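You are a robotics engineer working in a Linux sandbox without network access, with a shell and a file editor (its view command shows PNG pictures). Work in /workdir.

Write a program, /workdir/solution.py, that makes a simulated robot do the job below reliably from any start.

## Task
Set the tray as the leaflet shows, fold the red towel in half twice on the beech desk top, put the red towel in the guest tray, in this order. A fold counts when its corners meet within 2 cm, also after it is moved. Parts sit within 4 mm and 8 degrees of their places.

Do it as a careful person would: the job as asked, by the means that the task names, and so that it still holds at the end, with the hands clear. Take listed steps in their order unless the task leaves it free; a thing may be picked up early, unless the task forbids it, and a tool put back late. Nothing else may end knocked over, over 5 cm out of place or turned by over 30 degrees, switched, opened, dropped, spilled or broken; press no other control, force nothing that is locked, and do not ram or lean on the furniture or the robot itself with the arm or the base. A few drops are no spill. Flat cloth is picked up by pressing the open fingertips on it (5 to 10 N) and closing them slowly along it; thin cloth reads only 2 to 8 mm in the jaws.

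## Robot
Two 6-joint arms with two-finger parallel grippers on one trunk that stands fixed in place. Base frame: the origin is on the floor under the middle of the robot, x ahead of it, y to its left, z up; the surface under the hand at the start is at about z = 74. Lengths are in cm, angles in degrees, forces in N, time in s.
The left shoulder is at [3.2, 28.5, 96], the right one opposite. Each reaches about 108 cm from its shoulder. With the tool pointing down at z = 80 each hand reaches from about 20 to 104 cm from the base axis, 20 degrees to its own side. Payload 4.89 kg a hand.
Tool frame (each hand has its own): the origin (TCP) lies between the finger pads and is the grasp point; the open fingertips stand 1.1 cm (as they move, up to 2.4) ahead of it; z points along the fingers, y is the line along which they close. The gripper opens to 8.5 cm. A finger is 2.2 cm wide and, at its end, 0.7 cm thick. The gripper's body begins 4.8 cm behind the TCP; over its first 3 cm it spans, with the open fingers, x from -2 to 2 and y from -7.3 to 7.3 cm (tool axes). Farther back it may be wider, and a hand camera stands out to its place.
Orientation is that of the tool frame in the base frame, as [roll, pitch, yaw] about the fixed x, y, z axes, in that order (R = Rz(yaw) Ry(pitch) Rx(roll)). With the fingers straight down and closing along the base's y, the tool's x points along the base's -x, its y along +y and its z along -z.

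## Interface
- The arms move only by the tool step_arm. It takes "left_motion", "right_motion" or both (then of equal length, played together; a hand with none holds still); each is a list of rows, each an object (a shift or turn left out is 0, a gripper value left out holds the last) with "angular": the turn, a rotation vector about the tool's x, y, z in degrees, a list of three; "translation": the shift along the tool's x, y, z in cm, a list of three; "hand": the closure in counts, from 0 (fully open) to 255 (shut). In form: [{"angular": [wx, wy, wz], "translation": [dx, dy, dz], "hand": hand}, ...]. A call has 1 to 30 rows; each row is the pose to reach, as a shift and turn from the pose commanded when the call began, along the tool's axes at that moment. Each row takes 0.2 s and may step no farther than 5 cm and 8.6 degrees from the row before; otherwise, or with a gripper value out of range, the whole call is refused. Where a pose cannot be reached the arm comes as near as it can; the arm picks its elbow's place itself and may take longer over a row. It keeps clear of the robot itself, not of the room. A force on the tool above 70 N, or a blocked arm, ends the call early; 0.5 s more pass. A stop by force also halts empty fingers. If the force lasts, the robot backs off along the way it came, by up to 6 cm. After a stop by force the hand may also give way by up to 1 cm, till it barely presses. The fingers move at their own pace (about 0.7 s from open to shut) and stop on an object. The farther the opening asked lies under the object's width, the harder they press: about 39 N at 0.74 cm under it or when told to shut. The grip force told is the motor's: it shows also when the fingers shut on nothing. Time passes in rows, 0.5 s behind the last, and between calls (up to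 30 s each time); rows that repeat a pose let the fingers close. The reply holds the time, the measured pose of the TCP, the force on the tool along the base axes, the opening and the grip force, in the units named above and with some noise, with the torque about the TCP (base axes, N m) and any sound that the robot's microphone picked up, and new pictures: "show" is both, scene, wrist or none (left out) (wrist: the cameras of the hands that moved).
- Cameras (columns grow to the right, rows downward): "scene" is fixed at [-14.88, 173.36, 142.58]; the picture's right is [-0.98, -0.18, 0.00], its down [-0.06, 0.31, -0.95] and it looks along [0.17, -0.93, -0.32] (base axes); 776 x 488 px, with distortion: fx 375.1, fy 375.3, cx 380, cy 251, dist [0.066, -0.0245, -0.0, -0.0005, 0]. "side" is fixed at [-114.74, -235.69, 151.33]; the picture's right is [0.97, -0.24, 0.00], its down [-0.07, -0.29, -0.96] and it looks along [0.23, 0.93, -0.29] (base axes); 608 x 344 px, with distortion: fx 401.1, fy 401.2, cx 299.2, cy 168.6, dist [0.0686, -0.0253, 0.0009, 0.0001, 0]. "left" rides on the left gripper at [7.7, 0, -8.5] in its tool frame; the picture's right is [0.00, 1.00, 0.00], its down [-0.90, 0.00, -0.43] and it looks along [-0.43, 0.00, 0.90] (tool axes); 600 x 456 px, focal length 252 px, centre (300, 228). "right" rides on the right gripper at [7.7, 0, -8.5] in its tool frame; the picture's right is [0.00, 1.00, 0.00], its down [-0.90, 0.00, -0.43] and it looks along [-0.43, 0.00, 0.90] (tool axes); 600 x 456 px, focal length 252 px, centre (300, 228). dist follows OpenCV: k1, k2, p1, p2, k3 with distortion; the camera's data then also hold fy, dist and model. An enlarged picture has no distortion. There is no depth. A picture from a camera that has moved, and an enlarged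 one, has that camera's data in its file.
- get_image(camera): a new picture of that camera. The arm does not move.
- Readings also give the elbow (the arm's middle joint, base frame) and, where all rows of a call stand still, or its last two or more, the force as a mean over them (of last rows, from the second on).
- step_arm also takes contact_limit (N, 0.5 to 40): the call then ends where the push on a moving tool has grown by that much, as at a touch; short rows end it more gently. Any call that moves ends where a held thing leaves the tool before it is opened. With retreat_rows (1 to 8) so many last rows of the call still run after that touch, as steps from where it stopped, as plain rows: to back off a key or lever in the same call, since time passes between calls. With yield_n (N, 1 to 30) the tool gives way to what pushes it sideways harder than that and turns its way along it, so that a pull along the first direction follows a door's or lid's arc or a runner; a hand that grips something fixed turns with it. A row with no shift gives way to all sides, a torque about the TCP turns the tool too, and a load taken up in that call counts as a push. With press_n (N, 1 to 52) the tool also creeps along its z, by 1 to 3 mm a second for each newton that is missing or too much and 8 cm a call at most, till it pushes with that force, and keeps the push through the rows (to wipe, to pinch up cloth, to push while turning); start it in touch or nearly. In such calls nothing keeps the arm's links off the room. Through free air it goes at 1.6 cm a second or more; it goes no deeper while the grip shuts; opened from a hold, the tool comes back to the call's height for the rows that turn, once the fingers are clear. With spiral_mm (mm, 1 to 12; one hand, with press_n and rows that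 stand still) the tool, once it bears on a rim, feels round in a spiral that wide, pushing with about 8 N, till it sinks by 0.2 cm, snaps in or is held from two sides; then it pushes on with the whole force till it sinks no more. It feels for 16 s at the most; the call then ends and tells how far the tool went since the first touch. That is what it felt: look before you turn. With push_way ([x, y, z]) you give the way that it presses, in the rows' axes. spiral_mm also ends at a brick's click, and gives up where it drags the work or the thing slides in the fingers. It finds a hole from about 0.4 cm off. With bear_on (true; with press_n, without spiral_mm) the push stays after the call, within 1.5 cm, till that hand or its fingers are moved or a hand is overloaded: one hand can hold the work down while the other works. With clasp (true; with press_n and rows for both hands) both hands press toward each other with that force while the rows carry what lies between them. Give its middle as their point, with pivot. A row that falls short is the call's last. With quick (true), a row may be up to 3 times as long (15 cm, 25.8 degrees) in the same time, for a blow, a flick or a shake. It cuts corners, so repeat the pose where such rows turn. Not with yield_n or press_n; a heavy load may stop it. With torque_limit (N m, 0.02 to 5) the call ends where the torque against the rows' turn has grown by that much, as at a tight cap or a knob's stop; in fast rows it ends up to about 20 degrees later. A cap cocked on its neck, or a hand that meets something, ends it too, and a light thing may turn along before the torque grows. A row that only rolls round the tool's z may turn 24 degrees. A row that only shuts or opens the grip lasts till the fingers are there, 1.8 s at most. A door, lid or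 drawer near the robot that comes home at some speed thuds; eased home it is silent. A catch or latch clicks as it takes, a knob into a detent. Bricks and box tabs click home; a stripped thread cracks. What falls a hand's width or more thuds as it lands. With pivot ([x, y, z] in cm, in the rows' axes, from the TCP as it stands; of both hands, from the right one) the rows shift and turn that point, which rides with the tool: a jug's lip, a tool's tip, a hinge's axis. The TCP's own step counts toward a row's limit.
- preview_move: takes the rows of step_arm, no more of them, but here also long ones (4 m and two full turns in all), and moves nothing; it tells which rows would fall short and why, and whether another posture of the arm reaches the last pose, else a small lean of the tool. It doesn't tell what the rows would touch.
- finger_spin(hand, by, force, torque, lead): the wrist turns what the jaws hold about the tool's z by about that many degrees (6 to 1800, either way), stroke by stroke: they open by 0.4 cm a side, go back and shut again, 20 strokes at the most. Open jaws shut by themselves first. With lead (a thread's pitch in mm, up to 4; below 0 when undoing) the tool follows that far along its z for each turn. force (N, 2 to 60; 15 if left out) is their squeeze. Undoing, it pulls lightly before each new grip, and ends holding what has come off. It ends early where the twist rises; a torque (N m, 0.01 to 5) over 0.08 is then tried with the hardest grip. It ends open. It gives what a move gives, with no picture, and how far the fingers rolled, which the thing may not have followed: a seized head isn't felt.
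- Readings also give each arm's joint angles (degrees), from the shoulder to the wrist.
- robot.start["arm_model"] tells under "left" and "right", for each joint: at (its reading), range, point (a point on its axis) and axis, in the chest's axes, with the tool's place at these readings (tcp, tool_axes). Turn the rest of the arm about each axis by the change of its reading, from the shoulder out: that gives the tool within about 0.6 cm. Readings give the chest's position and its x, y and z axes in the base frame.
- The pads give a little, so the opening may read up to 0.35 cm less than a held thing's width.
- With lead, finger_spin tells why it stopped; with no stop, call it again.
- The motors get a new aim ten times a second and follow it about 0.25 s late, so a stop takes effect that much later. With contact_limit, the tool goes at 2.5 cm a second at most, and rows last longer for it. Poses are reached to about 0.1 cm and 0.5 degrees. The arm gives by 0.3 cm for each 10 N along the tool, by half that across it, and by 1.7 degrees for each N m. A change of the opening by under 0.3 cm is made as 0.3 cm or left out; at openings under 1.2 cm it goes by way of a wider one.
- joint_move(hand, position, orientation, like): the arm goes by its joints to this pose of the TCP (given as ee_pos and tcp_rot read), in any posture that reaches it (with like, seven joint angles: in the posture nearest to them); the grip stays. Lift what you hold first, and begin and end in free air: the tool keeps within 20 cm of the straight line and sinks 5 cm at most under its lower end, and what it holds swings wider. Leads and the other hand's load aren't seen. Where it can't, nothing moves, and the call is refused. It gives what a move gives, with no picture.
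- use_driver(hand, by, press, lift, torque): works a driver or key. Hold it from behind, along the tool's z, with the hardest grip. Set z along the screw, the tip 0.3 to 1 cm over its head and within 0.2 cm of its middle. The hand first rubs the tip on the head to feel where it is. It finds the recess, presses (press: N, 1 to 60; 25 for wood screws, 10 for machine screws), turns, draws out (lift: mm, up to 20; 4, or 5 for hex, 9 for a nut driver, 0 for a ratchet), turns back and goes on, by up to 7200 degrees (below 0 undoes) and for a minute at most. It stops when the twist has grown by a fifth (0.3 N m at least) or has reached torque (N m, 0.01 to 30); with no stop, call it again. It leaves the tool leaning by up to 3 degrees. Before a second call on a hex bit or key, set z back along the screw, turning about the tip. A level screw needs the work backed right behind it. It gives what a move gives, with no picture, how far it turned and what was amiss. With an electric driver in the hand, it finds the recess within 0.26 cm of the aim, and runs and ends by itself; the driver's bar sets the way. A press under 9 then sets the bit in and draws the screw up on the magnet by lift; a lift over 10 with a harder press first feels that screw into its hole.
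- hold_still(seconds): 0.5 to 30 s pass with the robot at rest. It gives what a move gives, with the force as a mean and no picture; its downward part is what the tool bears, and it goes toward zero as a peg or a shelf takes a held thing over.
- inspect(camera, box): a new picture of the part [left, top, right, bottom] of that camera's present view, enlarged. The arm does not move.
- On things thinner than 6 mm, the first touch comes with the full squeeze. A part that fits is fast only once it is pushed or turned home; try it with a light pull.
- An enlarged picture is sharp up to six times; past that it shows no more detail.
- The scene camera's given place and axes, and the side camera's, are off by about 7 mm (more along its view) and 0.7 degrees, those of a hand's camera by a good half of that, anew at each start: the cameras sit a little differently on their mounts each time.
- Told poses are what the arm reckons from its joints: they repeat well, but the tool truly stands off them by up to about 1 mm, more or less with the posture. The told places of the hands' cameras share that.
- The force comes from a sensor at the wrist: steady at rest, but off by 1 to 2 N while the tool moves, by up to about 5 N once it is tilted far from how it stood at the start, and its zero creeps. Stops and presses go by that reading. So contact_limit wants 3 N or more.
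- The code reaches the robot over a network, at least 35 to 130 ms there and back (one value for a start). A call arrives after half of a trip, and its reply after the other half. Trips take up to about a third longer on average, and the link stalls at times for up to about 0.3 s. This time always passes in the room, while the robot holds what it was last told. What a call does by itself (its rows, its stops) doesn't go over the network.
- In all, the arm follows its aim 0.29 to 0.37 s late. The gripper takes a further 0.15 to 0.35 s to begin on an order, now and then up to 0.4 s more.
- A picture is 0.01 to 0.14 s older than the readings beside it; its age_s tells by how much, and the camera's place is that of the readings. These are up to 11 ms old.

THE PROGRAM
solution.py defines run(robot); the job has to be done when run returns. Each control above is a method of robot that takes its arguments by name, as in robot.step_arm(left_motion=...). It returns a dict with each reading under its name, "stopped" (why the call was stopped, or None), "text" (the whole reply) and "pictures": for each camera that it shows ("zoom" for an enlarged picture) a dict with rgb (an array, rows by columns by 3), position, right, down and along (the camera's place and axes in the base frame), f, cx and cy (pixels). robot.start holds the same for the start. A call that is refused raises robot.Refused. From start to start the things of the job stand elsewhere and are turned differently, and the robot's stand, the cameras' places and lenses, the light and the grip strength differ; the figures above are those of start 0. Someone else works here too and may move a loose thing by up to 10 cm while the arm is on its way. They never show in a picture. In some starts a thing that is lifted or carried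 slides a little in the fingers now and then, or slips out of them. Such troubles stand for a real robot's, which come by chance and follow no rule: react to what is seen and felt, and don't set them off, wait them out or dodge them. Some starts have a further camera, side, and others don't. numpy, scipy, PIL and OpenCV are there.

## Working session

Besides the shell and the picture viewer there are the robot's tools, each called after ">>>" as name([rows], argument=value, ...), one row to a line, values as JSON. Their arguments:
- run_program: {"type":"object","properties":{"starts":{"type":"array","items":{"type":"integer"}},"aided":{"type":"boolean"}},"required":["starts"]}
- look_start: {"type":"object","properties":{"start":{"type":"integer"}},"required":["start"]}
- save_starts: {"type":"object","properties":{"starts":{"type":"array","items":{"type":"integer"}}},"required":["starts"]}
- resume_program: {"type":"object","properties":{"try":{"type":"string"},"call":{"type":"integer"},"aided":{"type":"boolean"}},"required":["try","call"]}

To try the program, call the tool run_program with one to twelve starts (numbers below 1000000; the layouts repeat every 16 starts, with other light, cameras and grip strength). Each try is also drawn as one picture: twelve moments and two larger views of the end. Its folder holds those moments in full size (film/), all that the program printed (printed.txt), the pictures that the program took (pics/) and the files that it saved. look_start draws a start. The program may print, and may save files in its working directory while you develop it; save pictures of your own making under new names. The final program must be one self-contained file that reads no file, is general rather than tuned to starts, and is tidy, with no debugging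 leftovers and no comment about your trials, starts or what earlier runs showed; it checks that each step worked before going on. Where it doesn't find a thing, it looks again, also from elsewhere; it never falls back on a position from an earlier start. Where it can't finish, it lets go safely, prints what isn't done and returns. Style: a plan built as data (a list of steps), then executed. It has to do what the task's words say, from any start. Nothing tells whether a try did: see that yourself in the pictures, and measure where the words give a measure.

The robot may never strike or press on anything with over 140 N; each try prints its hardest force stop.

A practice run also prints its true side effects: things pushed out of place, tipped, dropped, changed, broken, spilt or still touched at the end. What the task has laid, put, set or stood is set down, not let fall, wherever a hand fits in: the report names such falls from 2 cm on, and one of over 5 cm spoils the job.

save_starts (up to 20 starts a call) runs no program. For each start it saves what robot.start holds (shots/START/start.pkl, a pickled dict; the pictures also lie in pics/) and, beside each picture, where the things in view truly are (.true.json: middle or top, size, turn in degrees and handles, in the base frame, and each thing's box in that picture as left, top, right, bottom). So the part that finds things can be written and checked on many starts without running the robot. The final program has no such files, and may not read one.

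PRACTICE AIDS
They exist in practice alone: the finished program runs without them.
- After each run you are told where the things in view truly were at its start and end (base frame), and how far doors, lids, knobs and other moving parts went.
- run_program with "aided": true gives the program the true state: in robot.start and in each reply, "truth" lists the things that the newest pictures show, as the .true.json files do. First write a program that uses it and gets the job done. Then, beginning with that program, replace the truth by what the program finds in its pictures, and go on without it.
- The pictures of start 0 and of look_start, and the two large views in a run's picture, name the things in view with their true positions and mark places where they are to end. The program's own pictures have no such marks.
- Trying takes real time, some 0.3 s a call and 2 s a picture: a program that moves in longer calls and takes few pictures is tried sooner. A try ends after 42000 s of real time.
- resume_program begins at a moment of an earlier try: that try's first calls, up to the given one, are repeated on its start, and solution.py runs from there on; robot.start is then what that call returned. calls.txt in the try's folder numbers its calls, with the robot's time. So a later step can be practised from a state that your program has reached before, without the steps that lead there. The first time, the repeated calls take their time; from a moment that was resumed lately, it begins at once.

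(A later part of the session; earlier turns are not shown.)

```bash
cd /workdir && wc -l src/*.py && cat src/a_head.py src/b_motion.py
```

```text
   27 src/a_head.py
  195 src/b_motion.py
  312 src/c_vision.py
  141 src/d_bench.py
  299 src/e_tray.py
  165 src/f_cloth.py
  589 src/g_towel.py
   74 src/h_plan.py
 1802 total
"""Set the guest tea tray, fold the red towel twice and lay it in the tray.

Lengths are in cm and angles in degrees, in the robot's base frame.  A hand's pose is the
6-vector (x, y, z, yaw, lean x, lean y): at yaw 0 the hand camera looks along +x and the jaws
close along y; the lean is the way the fingers point off the vertical, its length the angle.
"""
import itertools
from dataclasses import dataclass, replace
from functools import cached_property, partial
from typing import Callable, Optional

import cv2
import numpy as np
from scipy import ndimage, optimize
from scipy.spatial.transform import Rotation

HANDS = ("left", "right")
SIDE = {"left": 1.0, "right": -1.0}
UP = np.array([0.0, 0.0, 1.0])
TOOL_DOWN = np.diag([-1.0, 1.0, -1.0])
DESK_GUESS = 74.0
OPEN = 8.5
FINGER_WIDTH = 2.2


class Trouble(Exception):
    """A step did not work out."""


# ---------------------------------------------------------------- geometry

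def unit(vector):
    return np.asarray(vector, float) / max(np.linalg.norm(vector), 1e-9)


def heading(angle):
    return np.array([np.cos(np.radians(angle)), np.sin(np.radians(angle))])


def bearing(vector):
    return float(np.degrees(np.arctan2(vector[1], vector[0])))


def wrap(angle, period=360.0):
    return (angle + period / 2) % period - period / 2


def across(vector):
    return np.array([-vector[1], vector[0]])


def gap(a, b):
    return float(np.linalg.norm(np.asarray(a)[:2] - np.asarray(b)[:2]))


def turned(xy, about, angle):
    offset = xy - about
    return about + offset[0] * heading(angle) + offset[1] * heading(angle + 90.0)


def pose_at(xy, z, yaw=0.0, lean=(0.0, 0.0)):
    return np.array([xy[0], xy[1], z, yaw, lean[0], lean[1]], float)


def shifted(pose, xy=(0.0, 0.0), z=0.0):
    return pose + np.array([xy[0], xy[1], z, 0.0, 0.0, 0.0])


def swing(lean):
    return Rotation.from_rotvec([lean[1], -lean[0], 0.0], degrees=True).as_matrix()


def axes_of(pose):
    return swing(pose[4:]) @ Rotation.from_euler("z", pose[3], degrees=True).as_matrix() @ TOOL_DOWN


def pose_of(point, axes, near_yaw):
    lean = unit(axes[:2, 2]) * np.degrees(np.arccos(np.clip(-axes[2, 2], -1.0, 1.0)))
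    yaw = bearing((swing(lean).T @ axes @ TOOL_DOWN)[:, 0])
    return pose_at(point, point[2], near_yaw + wrap(yaw - near_yaw), lean)


def tip_length(opening):
    """How far the fingertips stand ahead of the TCP at this opening."""
    return float(np.interp(opening, [0.0, 2.0, 4.5, 5.8, 7.0, 8.5], [2.45, 2.42, 2.2, 1.98, 1.68, 1.1]))


def tip_pose(xy, z, opening, yaw=0.0, lean=(0.0, 0.0)):
    """The pose that puts the point between the fingertips at this place."""
    pose = pose_at(xy, z, yaw, lean)
    pose[:3] -= tip_length(opening) * axes_of(pose)[:, 2]
    return pose


# ---------------------------------------------------------------- the arms

class Arms:
    """Moves the hands along paths of poses and keeps the newest readings."""

    STILL = {"translation": [0.0, 0.0, 0.0], "angular": [0.0, 0.0, 0.0]}
    GIVE = 0.055  # how far the told pose lies under the measured one for each newton of push

    def __init__(self, robot):
        self.robot = robot
        self.reply = robot.start
        self.halt = None
        self.aim = dict.fromkeys(HANDS, np.zeros(6))
        self.aim = {hand: self.measured(hand) for hand in HANDS}
        self.links = {hand: self._links(hand) for hand in HANDS}

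    def _links(self, hand):
        model = self.robot.start["arm_model"][hand]
        point, axis = np.array(model["point"]), np.array(model["axis"])
        tcp, along = np.array(model["tcp"]), np.array(model["tool_axes"])[2]
        hinge = unit(axis[1])
        wrist = (tcp - point[5]) @ along
        centre = tcp - wrist * along

        def span(a, b):
            return np.linalg.norm(np.cross(a - b, hinge))

        return {"shoulder": point[0] + self.robot.start["chest position"], "wrist": wrist,
                "aside": (centre - point[0]) @ hinge, "offset": span(centre, point[4]),
                "length": span(point[3], point[1]) + span(point[4], point[3])}

    def spare_reach(self, hand, pose):
        """How much longer the arm could stretch at this pose."""
        link, along = self.links[hand], axes_of(pose)[:, 2]
        centre = pose[:3] - link["wrist"] * along - link["shoulder"]
        turn = bearing(centre) - np.degrees(np.arcsin(link["aside"] / np.linalg.norm(centre[:2])))
        hinge = np.append(across(heading(turn)), 0.0)
        elbow_end = centre - link["offset"] * unit(np.cross(along, hinge))
        return link["length"] - np.linalg.norm(np.cross(elbow_end, hinge))

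    def reaching(self, hand, xy, z, yaw, opening=0.0, lean=(0.0, 0.0)):
        """The pose with the fingertips' lowest edge at this place, leaning outward no more than the reach asks for.

        Where it can, it leans so that both fingertips stay level.
        """
        outward = unit(np.asarray(xy)[:2] - self.links[hand]["shoulder"][:2])
        if opening and abs(outward @ heading(yaw)) > 0.6:
            outward = heading(yaw) * np.sign(outward @ heading(yaw))
        for angle in np.arange(0.0, 50.0, 2.0):
            pose = tip_pose(xy, z, opening, yaw, np.asarray(lean) + angle * outward)
            if self.spare_reach(hand, pose) > 2.0:
                break
        return shifted(pose, z=FINGER_WIDTH / 2 * abs(axes_of(pose)[2, 0]))

    def measured(self, hand):
        axes = Rotation.from_euler("xyz", self.reply[hand + "_tcp_rot"], degrees=True).as_matrix()
        return pose_of(self.reply[hand + "_ee_pos"], axes, self.aim[hand][3])

    def pose(self, hand):
        """The pose that the hand was last told to hold."""
        return self.aim[hand].copy()

    def force(self, hand):
        return np.array(self.reply[hand + "_force"], float)

    def opening(self, hand):
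        return float(self.reply[hand + "_opening"])

    def holds_part(self, hand):
        """Whether the jaws press on something thicker than cloth."""
        return self.reply[hand + "_grasp_force"] > 6.0 and self.opening(hand) > 1.6

    def _step(self, rows, **options):
        self.reply = self.robot.step_arm(**{hand + "_motion": r for hand, r in rows.items()}, **options)
        errors = {hand: self.measured(hand) - self.aim[hand] for hand in rows}
        short = "press_n" not in options and any(np.linalg.norm(error[:3]) > 1.0 for error in errors.values())
        self.halt = self.reply["stopped"] or ("it fell short" if short else None)
        for hand, error in errors.items():
            self.aim[hand] = self.aim[hand] + (1.0 if self.halt or "press_n" in options else 0.25) * error
            if "press_n" in options:
                self.aim[hand][2] -= self.GIVE * max(self.force(hand)[2], 0.0)
        return bool(self.halt)

    @staticmethod
    def _counts(opening):
        return int(np.clip(round(255 * (1 - opening / OPEN)), 0, 255))

    def move(self, paths, step=4.5, opening=None, **options):
        """Play equally long lists of poses together.  Returns True if the move was stopped."""
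        paths = {hand: np.vstack([self.pose(hand), path]) for hand, path in paths.items()}
        legs = np.array([np.diff(path, axis=0) for path in paths.values()])
        shift = np.linalg.norm(legs[..., :3], axis=2) / step
        turn = np.hypot(legs[..., 3], np.linalg.norm(legs[..., 4:], axis=2)) / 7.5
        clock = np.append(0.0, np.cumsum(np.maximum(shift, turn).max(axis=0) + 1e-6))
        ticks = np.linspace(0.0, clock[-1], int(np.ceil(clock[-1])) + 1)[1:]
        if "contact_limit" not in options:
            ticks = np.append(ticks[:-1], clock[-1] - np.array([0.25 * ticks[0], 0.0]))
        for part in np.array_split(ticks, int(np.ceil(len(ticks) / 30))):
            rows = {}
            for hand, path in paths.items():
                poses = np.array([np.interp(part, clock, column) for column in path.T]).T
                rows[hand] = [self._row(self.aim[hand], pose, opening) for pose in poses]
                self.aim[hand] = poses[-1]
            if self._step(rows, **options):
                return True
        return False

    def _row(self, start, pose, opening):
        axes = axes_of(start)
        turn = Rotation.from_matrix(axes.T @ axes_of(pose)).as_rotvec(degrees=True)
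        row = {"translation": (axes.T @ (pose - start)[:3]).tolist(), "angular": turn.tolist()}
        return row if opening is None else dict(row, hand=self._counts(opening))

    def grip(self, hands, *openings, **options):
        """Take the jaws through these openings with the hands at rest."""
        rows = [dict(self.STILL, hand=self._counts(opening)) for opening in openings]
        return self._step({hand: rows for hand in hands}, **options)

    def grip_moving(self, ends, start, end, **options):
        """Change the opening slowly while the hands go to these poses."""
        rows, shares = {}, np.linspace(0.0, 1.0, int(abs(start - end) / 0.45) + 2)[1:]
        for hand, last in ends.items():
            first, self.aim[hand] = self.aim[hand], last
            rows[hand] = [self._row(first, first + share * (last - first), start + share * (end - start)) for share in shares]
        return self._step(rows, **options)

    def rest(self, hands, rows=2, **options):
        return self._step({hand: [self.STILL] * rows for hand in hands}, **options)
```

```bash
cd /workdir && cat src/g_towel.py
```

```text
# ---------------------------------------------------------------- handling the towel

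PINCH_FORCE = 7.0
UPRIGHT = np.zeros(2)
ROLL = {"left": -90.0, "right": 90.0}
SPLAYED = {hand: heading(18.0 * SIDE[hand]) for hand in HANDS}  # the ways in which both hands can point level
OVERHANG = 2.6
LEAST_READING = {1: 0.06, 2: 0.18, 4: 0.35}  # of the jaws' opening, shut on so many layers


def other_hand(hand):
    return HANDS[1 - HANDS.index(hand)]


def work_centre(bench):
    """The middle of the free desk top beside the tray."""
    return np.array([bench.front + 17.0, max(bench.places[BIG_RING][1] + 41.0, 6.0)])


def fingertips(bench, hand):
    pose = bench.arms.pose(hand)
    return (pose[:3] + tip_length(0.0) * axes_of(pose)[:, 2])[:2]


def hand_at(bench, hand, xy, height, yaw):
    return bench.arms.reaching(hand, xy, bench.desk + height, yaw)


def hands_at(bench, grips, height, opening=0.0):
    """Poses for grips {hand: (place, yaw, lean)}.  A hand that stands close behind the other leans back from it."""
    poses, far = {}, None
    for hand in sorted(grips, key=lambda hand: -grips[hand][0][0]):
        xy, yaw, lean = grips[hand]
        if far:
            way = grips[far][0] - xy
            needed = poses[far][4:] @ unit(way) + 15.0 - 1.5 * (np.linalg.norm(way) - 15.0)
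            lean = lean + max(needed, 0.0) * ramp(unit(way)[0], 0.0, 0.5) * unit(way)
        poses[hand], far = bench.arms.reaching(hand, xy, bench.desk + height, yaw, opening, lean), hand
    return poses


def along_path(stations):
    return {hand: [poses[hand] for poses in stations] for hand in stations[0]}


def see_towel(bench, hand, xy, height=0.3):
    """Look down on the towel with one hand, the other out of the way; if need be from other places."""
    for hand, place in ((hand, xy), ("left", (75.0, 32.0)), ("right", (75.0, -32.0)), ("left", (64.0, 0.0))):
        for _ in range(2):
            above, other = bench.within_reach(hand, pose_at(place, bench.desk + 38.0)), other_hand(hand)
            bench.go_both({hand: [bench.raised(hand, 14.0), above], other: [bench.raised(other, 14.0), bench.parked(other)]},
                          opening=OPEN, show="wrist")
            bench.cloth = Cloth(bench, bench.shown(hand), height)
            snapshot(bench, hand, bench.cloth)
            if bench.cloth.is_whole():
                return bench.cloth
            if bench.cloth.share < 0.02:
                break
            place = bench.cloth.points.mean(axis=0)
    raise Trouble("the towel is not to be seen")


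def holds_cloth(bench, hand, layers=1):
    return LEAST_READING[layers] < bench.arms.opening(hand) < 1.8


def check_pinch(bench, hands):
    for hand in hands:
        if not holds_cloth(bench, hand):
            raise Trouble(f"the towel is not in the {hand} hand")


def bear(bench, hands, force, **options):
    """Press the fingertips down till they bear with about this force."""
    for _ in range(4):
        bench.arms.rest(hands, 4, press_n=force, **options)
        if min(bench.arms.force(hand)[2] for hand in hands) > 0.6 * force:
            return
    raise Trouble("the fingers do not bear on the towel")


def touch(bench, grips, opening, force=PINCH_FORCE, **options):
    """Press the open fingertips on the cloth, if it still lies as last seen.  Grips are {hand: (place, yaw, lean)}."""
    bench.go_both(along_path([hands_at(bench, grips, height, opening) for height in (12.0, 0.9)]), opening=opening, show="wrist")
    for hand, (xy, _, _) in grips.items():
        close = Cloth(bench, bench.shown(hand))
        changed = (close.mask != bench.cloth.mask)[close.seen & bench.cloth.seen & within(xy, 10.0)]
        note('   touch', hand, np.round(xy, 1), 'changed %.2f' % np.mean(changed))
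        if changed.sum() > 0.35 * len(changed):
            raise Trouble("the towel has been moved")
    bear(bench, list(grips), force, **options)


def pinch(bench, grips, opening):
    """Gather the cloth between the fingertips into a ridge, and raise it a little."""
    arms, hands = bench.arms, list(grips)
    touch(bench, grips, opening)
    if arms.grip(hands, *np.linspace(opening, 1.3, int(opening))[1:], 0.0, press_n=PINCH_FORCE):
        arms.grip(hands, 1.3, 0.0, press_n=PINCH_FORCE)
    carry(bench, {hand: [shifted(arms.pose(hand), z=3.0)] for hand in hands}, step=2.0)
    note('   pinched', [bench.arms.opening(hand) for hand in hands])


def corner_grip(corner, depth, yaw_near=0.0):
    """The grip across a corner, with the yaw nearest to the one given."""
    return corner.tip + depth * corner.inward, yaw_near + wrap(bearing(corner.inward) - yaw_near, 180.0), UPRIGHT


def carry(bench, paths, step=2.5):
    bench.go_both(paths, step=step, show="wrist")
    check_pinch(bench, paths)


def lift(bench, hands, height=9.0):
    """Raise the open hands.  The robot may stop once for each, where the cloth comes off its fingertips."""
    paths = {hand: [bench.within_reach(hand, shifted(bench.arms.pose(hand), z=height))] for hand in hands}
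    if all(bench.arms.move(paths, step=3.0) for _ in hands):
        bench.go_both(paths, step=3.0)


def let_go(bench, hands, opening=4.5):
    bench.arms.grip(hands, opening / 2, opening)
    lift(bench, hands)


def lay_on_desk(bench, hand):
    """Bring the towel that hangs from this hand over the free desk top, and lay it down there."""
    arms, centre = bench.arms, work_centre(bench)
    yaw = np.clip(arms.pose(hand)[3], -90.0, 90.0)
    way = ((centre, 40.0), (centre + 10.0 * SIDE[hand] * LEFT, 2.5))
    arms.move({hand: [bench.raised(hand, 30.0)] + [hand_at(bench, hand, xy, height, yaw) for xy, height in way]}, step=3.0)
    let_go(bench, [hand])


def level(bench, xy, height, way, lean=75.0, roll=90.0):
    """A pose with the fingers pointing nearly level along this way, one above the other."""
    return tip_pose(xy, bench.desk + height, 0.0, bearing(way) + roll, lean * way)


def opened(pose, opening):
    """The pose at which the lower fingertip stands where it does with the jaws shut at the pose given."""
    _, jaws, along = axes_of(pose).T
    shift = (tip_length(0.0) - tip_length(opening)) * along + np.sign(jaws[2]) * jaws * opening / 2
    return shifted(pose, shift[:2], shift[2])


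def pitched(bench, hand, xy, height, way, pitch, toward):
    """The pose of a hand that pointed level along a way, once the direction "toward" has dipped by this angle."""
    axes = swing(-pitch * toward) @ axes_of(level(bench, xy, 0.0, way, 90.0, ROLL[hand]))
    return pose_of(np.append(xy, bench.desk + height) - tip_length(0.0) * axes[:, 2], axes, ROLL[hand])


def clamp(bench, places, layers):
    """Take the layers that jut out over the desk's edge flat between the jaws.  Places are {hand: (place, way)}.  Returns where.

    The lower finger rises along the arc that lifts their drooping edge, and only then slides in under them.
    """
    arms = bench.arms

    def before_edge(xy, way, distance):
        return xy + way * (bench.front - distance - FINGER_WIDTH / 2 * abs(way[1]) - xy[0]) / way[0]

    def poses(distance, height, opening, lean=73.0):
        return {hand: opened(level(bench, before_edge(xy, way, distance), height, way, lean, ROLL[hand]), opening)
                for hand, (xy, way) in places.items()}

    bench.go_both(along_path([poses(7.0, 15.0, 5.5, 50.0), poses(5.0, -2.1, 5.5)]), opening=5.5)
    bench.go_both(along_path([poses(0.45, -2.1, 5.5)]), step=2.0, show="wrist")
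    bench.go_both(along_path([poses(distance, height, 5.5) for distance, height in ((0.5, -1.5), (1.0, -0.8), (1.25, 0.1))]), step=0.45, show="wrist")
    bench.go_both(along_path([poses(0.5, 0.1, 5.5)]), step=0.45, show="wrist")
    arms.grip_moving(poses(0.5, -0.1, 1.3), 5.5, 1.3)
    arms.grip(list(places), 1.3, 0.0, show="wrist")
    note('   clamped', [arms.opening(hand) for hand in places])
    if max(np.linalg.norm(arms.force(hand)) for hand in places) > 12.0:
        raise Trouble("the jaws have caught the desk")
    if not all(holds_cloth(bench, hand, layers) for hand in places):
        bench.farther = min(bench.farther + 0.7, 1.4)
        raise Trouble("the jaws did not close on all layers of the towel")
    bench.farther = 0.0
    return {hand: before_edge(*place, 0.5) for hand, place in places.items()}


def unclamp(bench, hands):
    """Open the jaws upward and draw the lower fingers level out from under the cloth."""
    poses = {hand: opened(bench.arms.pose(hand), 3.5) for hand in hands}
    bench.arms.grip_moving(poses, 0.9, 3.5, show="wrist")
    back = {hand: -unit(axes_of(pose)[:2, 2]) for hand, pose in poses.items()}
    bench.go_both({hand: [shifted(poses[hand], out * back[hand], z) for out, z in ((2.8, 0.0), (4.5, 2.5), (6.0, 11.0))] for hand in hands},
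                  step=1.5, show="wrist")


class Line:
    """The towel hanging between both hands, as from a clothes line."""

    def __init__(self, bench, leans=None):
        left, right = (fingertips(bench, hand) for hand in HANDS)
        self.bench, self.leans = bench, leans or dict.fromkeys(HANDS, UPRIGHT)
        self.middle, self.width, self.angle = (left + right) / 2, gap(left, right), 90.0 + wrap(bearing(left - right) - 90.0)
        self.twists = {hand: bench.arms.pose(hand)[3] - self.angle for hand in HANDS}
        self.height = 3.0

    def _poses(self, middle, height, angle):
        half = heading(angle) * self.width / 2
        return hands_at(self.bench, {hand: (middle + SIDE[hand] * half, angle + self.twists[hand], self.leans[hand]) for hand in HANDS}, height)

    def go(self, *way, angle=90.0):
        """Carry it through these places (its middle, its height), turned so that it runs at this angle toward the left hand."""
        states = [np.array([*self.middle, self.height, self.angle])]
        for middle, height in way:
            count = int(abs(angle - states[-1][3]) / 15.0) + 1
            states += list(np.linspace(states[-1], [*middle, height, angle], count + 1)[1:])
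        carry(self.bench, along_path([self._poses(state[:2], *state[2:]) for state in states[1:]]))
        (self.middle, self.height), self.angle = way[-1], angle

    def stretch(self, most):
        """Draw the hands apart till the cloth pulls, and keep a width that just holds it straight."""
        arms, more = self.bench.arms, heading(self.angle) * (most - self.width) / 2
        arms.move({hand: [shifted(arms.pose(hand), SIDE[hand] * more)] for hand in HANDS}, step=0.5, contact_limit=3.0)
        check_pinch(self.bench, HANDS)
        self.width = gap(*(fingertips(self.bench, hand) for hand in HANDS)) - 0.7
        note('   stretched to %.1f' % (self.width + 0.7))


# ---------------------------------------------------------------- spreading the towel

FLAT = np.array([TOWEL_SHORT, TOWEL_LONG])
CORNER_DEPTH = 2.6


def pick_corner(bench, hand):
    """The most pointed corner that has room for the hand and lies within its reach."""
    cloth = bench.cloth
    free = bare_wood([cloth.view], bench.desk) | ~cloth.seen | ndimage.binary_dilation(cloth.mask, disc(1.5))
    things = GRID[~ndimage.binary_closing(free, disc(1.0), border_value=1) & (GRID[..., 0] > bench.front + 3.0)]
    middle = cloth.points.mean(axis=0)

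    def cost(corner):
        xy, yaw, _ = corner_grip(corner, 3.0)
        room = np.linalg.norm(things - xy, axis=1).min(initial=10.0)
        reach = min(bench.arms.spare_reach(hand, tip_pose(xy, bench.desk, 0.0, yaw)), xy[0] - bench.front - 1.0)
        evenness = cloth.weave(xy, 5.0)[1]
        tried = bench.pinched is not None and gap(corner.tip, bench.pinched) < 8.0
        return corner.angle + 120.0 * tried - 3.0 * gap(corner.tip, middle) - 80.0 * evenness - 12.0 * room - 15.0 * min(reach, 2.0)

    farthest = cloth.points[np.argmax(np.linalg.norm(cloth.points - middle, axis=1))]
    return min(cloth.corners() or [cloth.corner_at(farthest)], key=cost)


def fetch(bench):
    """Bring the towel over from the right hand's side of the desk."""
    pinch(bench, {"right": (bench.cloth.points.mean(axis=0), 0.0, UPRIGHT)}, 5.0)
    bench.folded = False
    lay_on_desk(bench, "right")


def trail(bench):
    """Lift the towel by a corner with the left hand and draw it out lengthwise on the desk.

    A folded towel is pinched well inside its open corner: there only the uppermost layer comes along.
    """
    (x, y), cloth = work_centre(bench), bench.cloth
    corner = cloth.corner_at(cloth.near_corners()[1]) if bench.folded else pick_corner(bench, "left")
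    grip = corner_grip(corner, 6.5 if bench.folded else 2.8)
    pinch(bench, {"left": grip}, 4.8)
    bench.folded = False
    turned = -90.0 if heading(grip[1]) @ corner.inward > 0 else 90.0
    way = (((x - 2.0, y + 6.0), 45.0), ((x - 2.0, y - 24.0), 45.0), ((x - 1.0, y - 14.0), 39.0), ((x, y + 26.0), 2.5))
    carry(bench, {"left": [hand_at(bench, "left", bench.cloth.points.mean(axis=0), 26.0, grip[1])]
                  + [hand_at(bench, "left", place, height, turned) for place, height in way]}, step=3.3)


def lay_diagonal(bench):
    """Take the far end of the trailed towel too, and lay it down creased along its diagonal."""
    x, y = work_centre(bench)
    cloth = bench.cloth = Cloth(bench, bench.view_from("right", (x, y - 8.0), 36.0))
    snapshot(bench, "right", cloth)
    lengths = np.linalg.norm(cloth.points - fingertips(bench, "left"), axis=1)
    if lengths.max(initial=0.0) < 24.0:
        raise Trouble("the towel is still bunched up")
    pinch(bench, {"right": corner_grip(cloth.corner_at(cloth.points[np.argmax(lengths)], 6.0), 3.0, 90.0)}, 6.0)
    line = Line(bench)
    line.width, line.twists = line.width - 1.0, {"left": bench.arms.pose("left")[3] - 90.0, "right": 0.0}
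    line.go(((x, y), 12.0), ((x - 4.0, y), 27.0))
    line.stretch(44.0)
    comb(line, 5.0, 27.0, 1.2)
    bench.pinched = fingertips(bench, "left")
    let_go(bench, HANDS)


def comb(line, lower, reach, height):
    """Lay the hanging towel down away from the robot.  Its tail is drawn over the desk's edge, which leaves it flat."""
    (_, y), front = work_centre(line.bench), line.bench.front
    line.go(((front - 5.0, y), 28.0))
    line.go(((front - 3.0, y), 22.5 - lower), ((front + 12.0, y), 10.0 - lower / 2), ((front + reach, y), height))


def lay_flat(bench, corners):
    """Lift a long edge by its left and right corner till the towel hangs open, and lay it down with that edge leading."""
    (left, right), (x, y) = corners, work_centre(bench)
    normal = across(left.tip - right.tip)
    outward = np.sign(normal[0] * (normal @ (left.tip - bench.cloth.points.mean(axis=0))))
    yaws = {hand: 45.0 * SIDE[hand] * outward for hand in HANDS}
    pinch(bench, {hand: corner_grip(corner, CORNER_DEPTH, 0.8 * yaws[hand]) for hand, corner in zip(HANDS, corners)}, 2 * CORNER_DEPTH)
    line = Line(bench)
    line.width, line.twists = min(line.width, 31.0), {hand: yaws[hand] - 90.0 for hand in HANDS}
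    line.go(((x, y), 14.0), ((x - 8.0 * outward, y), 28.0))
    line.stretch(38.0)
    comb(line, 0.0, 27.0, 1.0)
    let_go(bench, HANDS, 2 * CORNER_DEPTH)


def lies_open(bench):
    """Whether the towel lies spread out with a straight long edge toward the robot."""
    cloth = bench.cloth
    if cloth.share < 0.62:
        return False
    left, right = cloth.near_corners()
    middle, along = (left + right) / 2, unit(left - right)
    bow = cloth.span(-across(along), along, middle @ along - 6.0, middle @ along + 6.0)[0] + middle @ across(along)
    ahead, aside = middle - (bench.front, work_centre(bench)[1])
    note('   open? share %.2f' % cloth.share, left.round(1), right.round(1), 'length %.1f bow %.1f' % (gap(left, right), bow), round(cloth.box.skew, 1))
    return (abs(gap(left, right) - TOWEL_LONG) < 2.5 and abs(bow) < 3.0 and abs(bearing(along) - 90.0) < 15.0
            and abs(cloth.box.skew) < 15.0 and -3.0 < ahead < 14.0 and abs(aside) < 12.0)


def spread_towel(bench):
    """Open the towel out, each time from the edge that lies best."""
    lays = 0
    see_towel(bench, "left", bench.cloth.box.centre if bench.cloth else work_centre(bench) + 18.0 * LEFT)
    for _ in range(7):
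        if lies_open(bench):
            return
        corners = lays < 2 and not bench.folded and bench.cloth.free_edge()
        lays = lays + 1 if corners else 0
        if corners:
            lay_flat(bench, corners)
        elif bench.cloth.box.centre[1] < work_centre(bench)[1] - 18.0:
            fetch(bench)
        else:
            trail(bench)
            lay_diagonal(bench)
        see_towel(bench, "left", work_centre(bench), 0.2)


def jut_edge(bench):
    """Press on the towel behind its near corners and push these out over the desk's edge.  Returns where they are then."""
    corners = dict(zip(HANDS, bench.cloth.near_corners()))
    edge = corners["left"] - corners["right"]
    yaw, half = bearing(edge) - 90.0, np.linalg.norm(edge) / 2 + 0.1
    ends = {hand: np.array([bench.front - OVERHANG - bench.farther, work_centre(bench)[1] + SIDE[hand] * half]) for hand in HANDS}
    inset = {hand: np.array([4.7 + bench.farther, -3.4 * SIDE[hand]]) for hand in HANDS}
    touch(bench, {hand: (turned(corners[hand] + inset[hand], corners[hand], yaw), yaw, UPRIGHT) for hand in HANDS}, 4.0)
    bench.go_both({hand: [pose_at(ends[hand] + inset[hand], bench.arms.pose(hand)[2])] for hand in HANDS}, step=1.0, press_n=6.0, show="wrist")
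    lift(bench, HANDS)
    return ends


def turn_over(bench):
    """Take the near corners flat in the jaws, which leaves no crease in them, and lay the towel down by them."""
    arms, ways = bench.arms, {hand: heading(18.0 * SIDE[hand]) for hand in HANDS}
    grips = clamp(bench, {hand: (corner - 1.6 * SIDE[hand] * LEFT, ways[hand]) for hand, corner in jut_edge(bench).items()}, 1)
    rise = ((1.5, 5.0, 25.0), (6.0, 15.0, 50.0), (8.0, 28.0, 80.0))
    carry(bench, {hand: [pitched(bench, hand, grips[hand] + out * AHEAD, height, ways[hand], pitch, AHEAD) for out, height, pitch in rise]
                  for hand in HANDS})
    line = Line(bench, {hand: arms.pose(hand)[4:] for hand in HANDS})
    line.height, line.width = 28.0, line.width - 0.5
    line.stretch(line.width + 5.0)
    comb(line, 0.0, 27.5, 0.4)
    arms.grip_moving({hand: shifted(arms.pose(hand), 1.25 * AHEAD, 0.2) for hand in HANDS}, 0.9, 2.5, show="wrist")
    bench.go_both({hand: [bench.within_reach(hand, shifted(arms.pose(hand), 2.2 * AHEAD, z)) for z in (0.0, 8.0)] for hand in HANDS}, step=1.5, show="wrist")
    see_towel(bench, "left", work_centre(bench), 0.2)


def sweep(bench, corner):
    """Skim outward over a corner with one finger, as with a spatula, which turns back a flap that lies on it."""
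    hand = "left" if corner.tip[1] > bench.cloth.box.centre[1] else "right"
    roll, other = wrap(bearing(-corner.inward) + 90.0, 180.0) - bearing(-corner.inward), other_hand(hand)
    for lean in np.arange(42.0, 0.0, -4.0):
        above, *way = (opened(level(bench, corner.tip + depth * corner.inward, height, -corner.inward, lean, roll), 4.0)
                       for depth, height in ((7.5, 9.0), (7.0, 0.85), (0.0, 0.85), (-0.5, 3.0)))
        if bench.arms.spare_reach(hand, above) > 1.5:
            break
    bench.go_both({hand: [bench.raised(hand, 14.0), above], other: [bench.raised(other, 14.0), bench.parked(other)]}, opening=4.0)
    bench.arms.move({hand: way}, step=1.2, show="wrist")
    lift(bench, [hand])


def flaps(bench, which=CORNERS):
    """The corners that are turned in.  Small flaps that outlast several turns of the towel are left."""
    return bench.cloth.turned_corners(0.7 if bench.turns < 3 else 1.3, which)


def open_flaps(bench, which=CORNERS):
    corners = flaps(bench, which)
    for corner in corners:
        sweep(bench, corner)
    if corners:
        see_towel(bench, "left", bench.cloth.box.centre, 0.2)


def lies_flat(bench):
    note('   flat? share %.2f' % bench.cloth.share, bench.cloth.box.size.round(1))
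    return lies_open(bench) and np.abs(bench.cloth.box.size - FLAT).max() < 1.5 and not flaps(bench)


def smooth_towel(bench):
    """Turn the towel over, and brush its corners open, till none is turned in any more."""
    open_flaps(bench, CORNERS[:2])
    for _ in range(4):
        turn_over(bench)
        bench.turns += 1
        if lies_open(bench):
            open_flaps(bench)
        if lies_flat(bench) or not lies_open(bench):
            return


# ---------------------------------------------------------------- folding the towel

HALVED = np.array([13.6, TOWEL_LONG])
QUARTERED = np.array([13.6, 19.6])
COMPARTMENT = np.array([24.4, 19.8])
JUT = 2.45  # how far the folded towel's open edge is to jut out over the desk's edge
INSET = 1.6  # how far inside a corner the jaws take that edge


def jutting_corner(bench, cloth, hand, flipped=False):
    """Where the uppermost corner on this hand's side would lie if it did not droop.  The stripes behind it tell."""
    stripe, ahead = -bench.stripe if flipped else bench.stripe, GRID[..., 0] - bench.front
    edge = SIDE[hand] * cloth.span(SIDE[hand] * LEFT, AHEAD, bench.front, bench.front + 3.0)[1]
    region = (np.abs(GRID[..., 1] - edge) < 4.5) & (ahead > 0.0) & (ahead < 8.5)
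    middle = cloth.stripe_near(bench.front - JUT + TOWEL_SHORT / 2 + stripe, AHEAD, region) - stripe
    return np.array([middle - TOWEL_SHORT / 2, edge])


def fold_once(bench):
    """Take the near corners in the jaws, let the far edge swing under and out over the desk's edge, and lay them on its corners."""
    middle = bench.cloth.box.centre @ bench.cloth.box.axes[0]
    bench.stripe = bench.cloth.stripe_near(middle, bench.cloth.box.axes[0], bench.cloth.mask) - middle
    jut_edge(bench)
    cloth = see_towel(bench, "left", work_centre(bench) - 6.0 * AHEAD, 0.2)
    corners = {hand: jutting_corner(bench, cloth, hand) for hand in HANDS}
    note('   corners', [corners[hand].round(2) for hand in HANDS], 'stripe %.2f' % bench.stripe)
    grips = clamp(bench, {hand: (corners[hand] - 1.9 * SIDE[hand] * LEFT, SPLAYED[hand]) for hand in HANDS}, 1)
    half = gap(*corners.values()) / 2
    ends = {hand: np.array([bench.front - JUT, max(work_centre(bench)[1], 10.5) + SIDE[hand] * half]) for hand in HANDS}

    def station(out, height, pitch, slope):
        """The corners so far out from where they are to lie and so high, the cloth leaving them at this slope under the way ahead."""
        poses = {}
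        for hand in HANDS:
            depth, aside = grips[hand] - corners[hand]
            xy = ends[hand] + (out + depth * heading(slope)[0], aside)
            poses[hand] = pitched(bench, hand, xy, height - depth * heading(slope)[1], SPLAYED[hand], pitch, AHEAD)
        return poses

    def go(*stations, step=2.5):
        carry(bench, along_path([station(*state) for state in stations]), step=step)

    carry(bench, {hand: [pitched(bench, hand, grips[hand] + out * AHEAD, height, SPLAYED[hand], pitch, AHEAD)
                         for out, height, pitch in ((1.5, 5.0, 25.0), (6.0, 15.0, 50.0))] for hand in HANDS})
    drawn = TOWEL_SHORT - 0.8
    for _ in range(3):
        go((8.0, 30.5, 80.0, 90.0), (-2.5, 30.5, 80.0, 90.0))
        go((0.0, 24.5, 80.0, 90.0), (16.0, 11.5, 80.0, 143.0), (drawn, 1.5, 90.0, 180.0))
        go((22.5, 7.5, 88.0, 135.0), (13.5, 11.0, 80.0, 90.0))
        tails = {hand: jutting_corner(bench, Cloth(bench, bench.shown(hand), 0.2), hand, flipped=True) for hand in HANDS}
        missing = np.mean([tails[hand][0] - ends[hand][0] for hand in HANDS])
        note('   tails', [tails[hand].round(2) for hand in HANDS], [(tails[hand] - ends[hand]).round(2) for hand in HANDS])
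        if abs(missing) < 0.5:
            break
        drawn -= missing
    aside = np.mean([tails[hand][1] - ends[hand][1] for hand in HANDS])
    ends = {hand: np.array([tails[hand][0], ends[hand][1] + aside]) for hand in HANDS}
    go((5.0, 7.5, 60.0, 45.0), (1.5, 2.6, 45.0, 0.0), (0.0, 1.1, 45.0, 0.0), step=1.5)
    unclamp(bench, HANDS)
    bench.folded = True
    see_towel(bench, "left", (ends["left"] + ends["right"]) / 2 + 8.0 * AHEAD, 0.4)


def lies_folded(cloth, size, slack):
    """Whether an even layer lies uppermost, and the outline is this large along each of its edges."""
    sizes = np.array([[np.ptp(cloth.beside(axis, side)) for axis in (0, 1)] for side in (1.0, -1.0)])
    note('   folded? share %.3f' % cloth.share, cloth.box.centre.round(1), cloth.box.size.round(1), round(cloth.box.skew, 1), sizes.T.ravel().round(1), 'even %.2f' % cloth.weave(cloth.box.centre, 25.0)[1])
    return np.abs(sizes - size).max() < slack and cloth.weave(cloth.box.centre, 25.0)[1] > 0.43


def is_halved(bench):
    return lies_folded(bench.cloth, HALVED, 1.5)


def fold_twice(bench):
    """Turn the left half over onto the right: its corners in the right hand's jaws, the end of its crease in the left hand's."""
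    arms, cloth = bench.arms, bench.cloth
    left, right = (jutting_corner(bench, cloth, hand) for hand in HANDS)
    note('   corners', [left.round(2), right.round(2)])
    far_left, far_right = (np.array([cloth.beside(0, SIDE[hand], 2.0, 6.0)[1] - 1.6, cloth.beside(1, 1.0, 1.5, 4.5)[int(hand == "left")]]) @ cloth.box.axes
                           for hand in HANDS)
    start = clamp(bench, {"right": (left - INSET * LEFT, AHEAD)}, 2)["right"]
    end = right + (start - left) * (1.0, -1.0)
    touch(bench, {"left": (far_left - 1.3 * LEFT, 0.0, 2.0 * LEFT)}, 4.0)
    arms.grip_moving({"left": shifted(arms.pose("left"), -1.35 * LEFT)}, 4.0, 1.3, press_n=PINCH_FORCE)
    arms.grip(["left"], 1.3, 0.0, press_n=PINCH_FORCE)
    note('   scooped', arms.opening("left"))
    far_start, far_end = fingertips(bench, "left"), far_right + 4.4 * LEFT

    def arc(share):
        over, up, low = (1 - np.cos(np.pi * share)) / 2, np.sin(np.pi * share), 0.3 + 1.1 * share
        return {"right": level(bench, start + over * (end - start), low + 12.5 * up, AHEAD, 75.0 - END_DIP * share, 90.0 - 180.0 * share),
                "left": arms.reaching("left", far_start + over * (far_end - far_start), bench.desk + low + 10.5 * up, 0.0, lean=-8.0 * share * AHEAD)}

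    for shares in np.split(np.linspace(0.125, 1.0, 8), 2):
        carry(bench, along_path([arc(share) for share in shares]))
    arms.grip_moving({"left": shifted(arms.pose("left"), -1.5 * LEFT, 0.3)}, 0.9, 3.0)
    bench.go("left", *(bench.within_reach("left", shifted(arms.pose("left"), -1.5 * LEFT, z)) for z in (2.5, 6.0)), step=1.5, show="wrist")
    if variant(2):
        bench.go("left", *(tip_pose(end + (7.5, 5.0), bench.desk + height, 3.0, 0.0, -8.0 * AHEAD) for height in (7.0, 1.5)), step=2.5)
        bear(bench, ["left"], 5.0, bear_on=True, show="wrist")
    unclamp(bench, ["right"])
    lift(bench, ["left"])
    see_towel(bench, "right", right + (7.0, 8.0), 0.8)


END_DIP = 20.0


def is_quartered(bench):
    return lies_folded(bench.cloth, QUARTERED, 1.7)


# ---------------------------------------------------------------- laying the towel in the tray

SLANT = 20.0  # how far the jaws point to the left as they take the stacked corners


def find_tray(bench):
    """The middle of the tray's towel compartment, as the last view of the towel shows it."""
    view, grid = bench.cloth.view, plane(WORK_X, WORK_Y, bench.desk + 1.8)
    guess = bench.rings() - 18.1 * AHEAD
    dark = np.where(view.sees(grid), 1.0 - sample(view.colour("wood"), view.project(grid)), 0.5).astype(np.float32)
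    x, y = np.meshgrid(np.arange(-60, 61) * CELL, np.arange(-60, 61) * CELL, indexing="ij")
    outside = np.maximum(-x - 12.85, np.abs(y) - 10.5)
    kernel = np.where((np.abs(outside) < 1.3) & (x < 10.0), -np.sign(outside), 0.0)
    score = cv2.filter2D(dark, -1, (kernel / np.sum(kernel > 0)).astype(np.float32)) * within(guess, 12.0)
    centre = GRID[np.unravel_index(np.argmax(score), score.shape)]
    note('   tray', centre, 'guess', guess.round(1), 'score %.2f' % score.max())
    if score.max() < 0.5:
        bench.cloth.view = bench.view_from("right", guess, 38.0)
        return None
    for shape in RINGS + PARTS:
        bench.places[shape] = bench.places[shape] + np.append(centre - guess, 0.0)
    return centre


def see_tray(bench):
    for _ in range(2):
        centre = find_tray(bench)
        if centre is not None:
            return centre
    raise Trouble("the tray is not to be seen")


def stow_towel(bench):
    """Take all four corners in the jaws, so that they stay together, and lay the towel down lengthwise in the tray."""
    box, tray = bench.cloth.box, see_tray(bench)
    stack = np.array([bench.front - 0.9, bench.cloth.near_corners()[1][1] + 1.8])
    start = clamp(bench, {"right": (stack, heading(box.skew + SLANT))}, 4)["right"]
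    lever = box.axes @ (box.corner((1.0, -1.0), QUARTERED * (0.5, 0.5)) - start)
    end = tray + across(lever) - 1.8 * LEFT
    hang = unit(lever) @ (lever + QUARTERED / 2) + 0.5

    def pose(xy, out, height, pitch, turn):
        toward = heading(bearing(lever) + turn)
        return bench.within_reach("right", pitched(bench, "right", xy + out * toward, height, heading(SLANT + turn), pitch, toward))

    rise = ((1.5, 5.0, 25.0), (6.0, 13.0, 45.0), (9.0, hang + 3.0, 70.0))
    descent = ((hang - 1.0, hang + 0.5, 70.0), (hang - 7.5, hang - 5.0, 64.0), (8.0, 10.5, 56.0), (3.0, 4.8, 50.0), (0.0, 1.8, 50.0))
    carry(bench, {"right": [pose(start, *state, box.skew) for state in rise] + [pose(end, hang - 1.0, hang + 3.5, 70.0, -90.0)]})
    carry(bench, {"right": [pose(end, *state, -90.0) for state in descent]}, step=2.0)
    unclamp(bench, ["right"])
    see_towel(bench, "right", tray, 1.3)


def is_stowed(bench):
    reach = np.abs(bench.cloth.points - see_tray(bench)).max(axis=0)
    note('   stowed?', reach)
    return lies_folded(bench.cloth, QUARTERED[::-1], 4.5) and np.all(reach < COMPARTMENT / 2 + 0.8)
```

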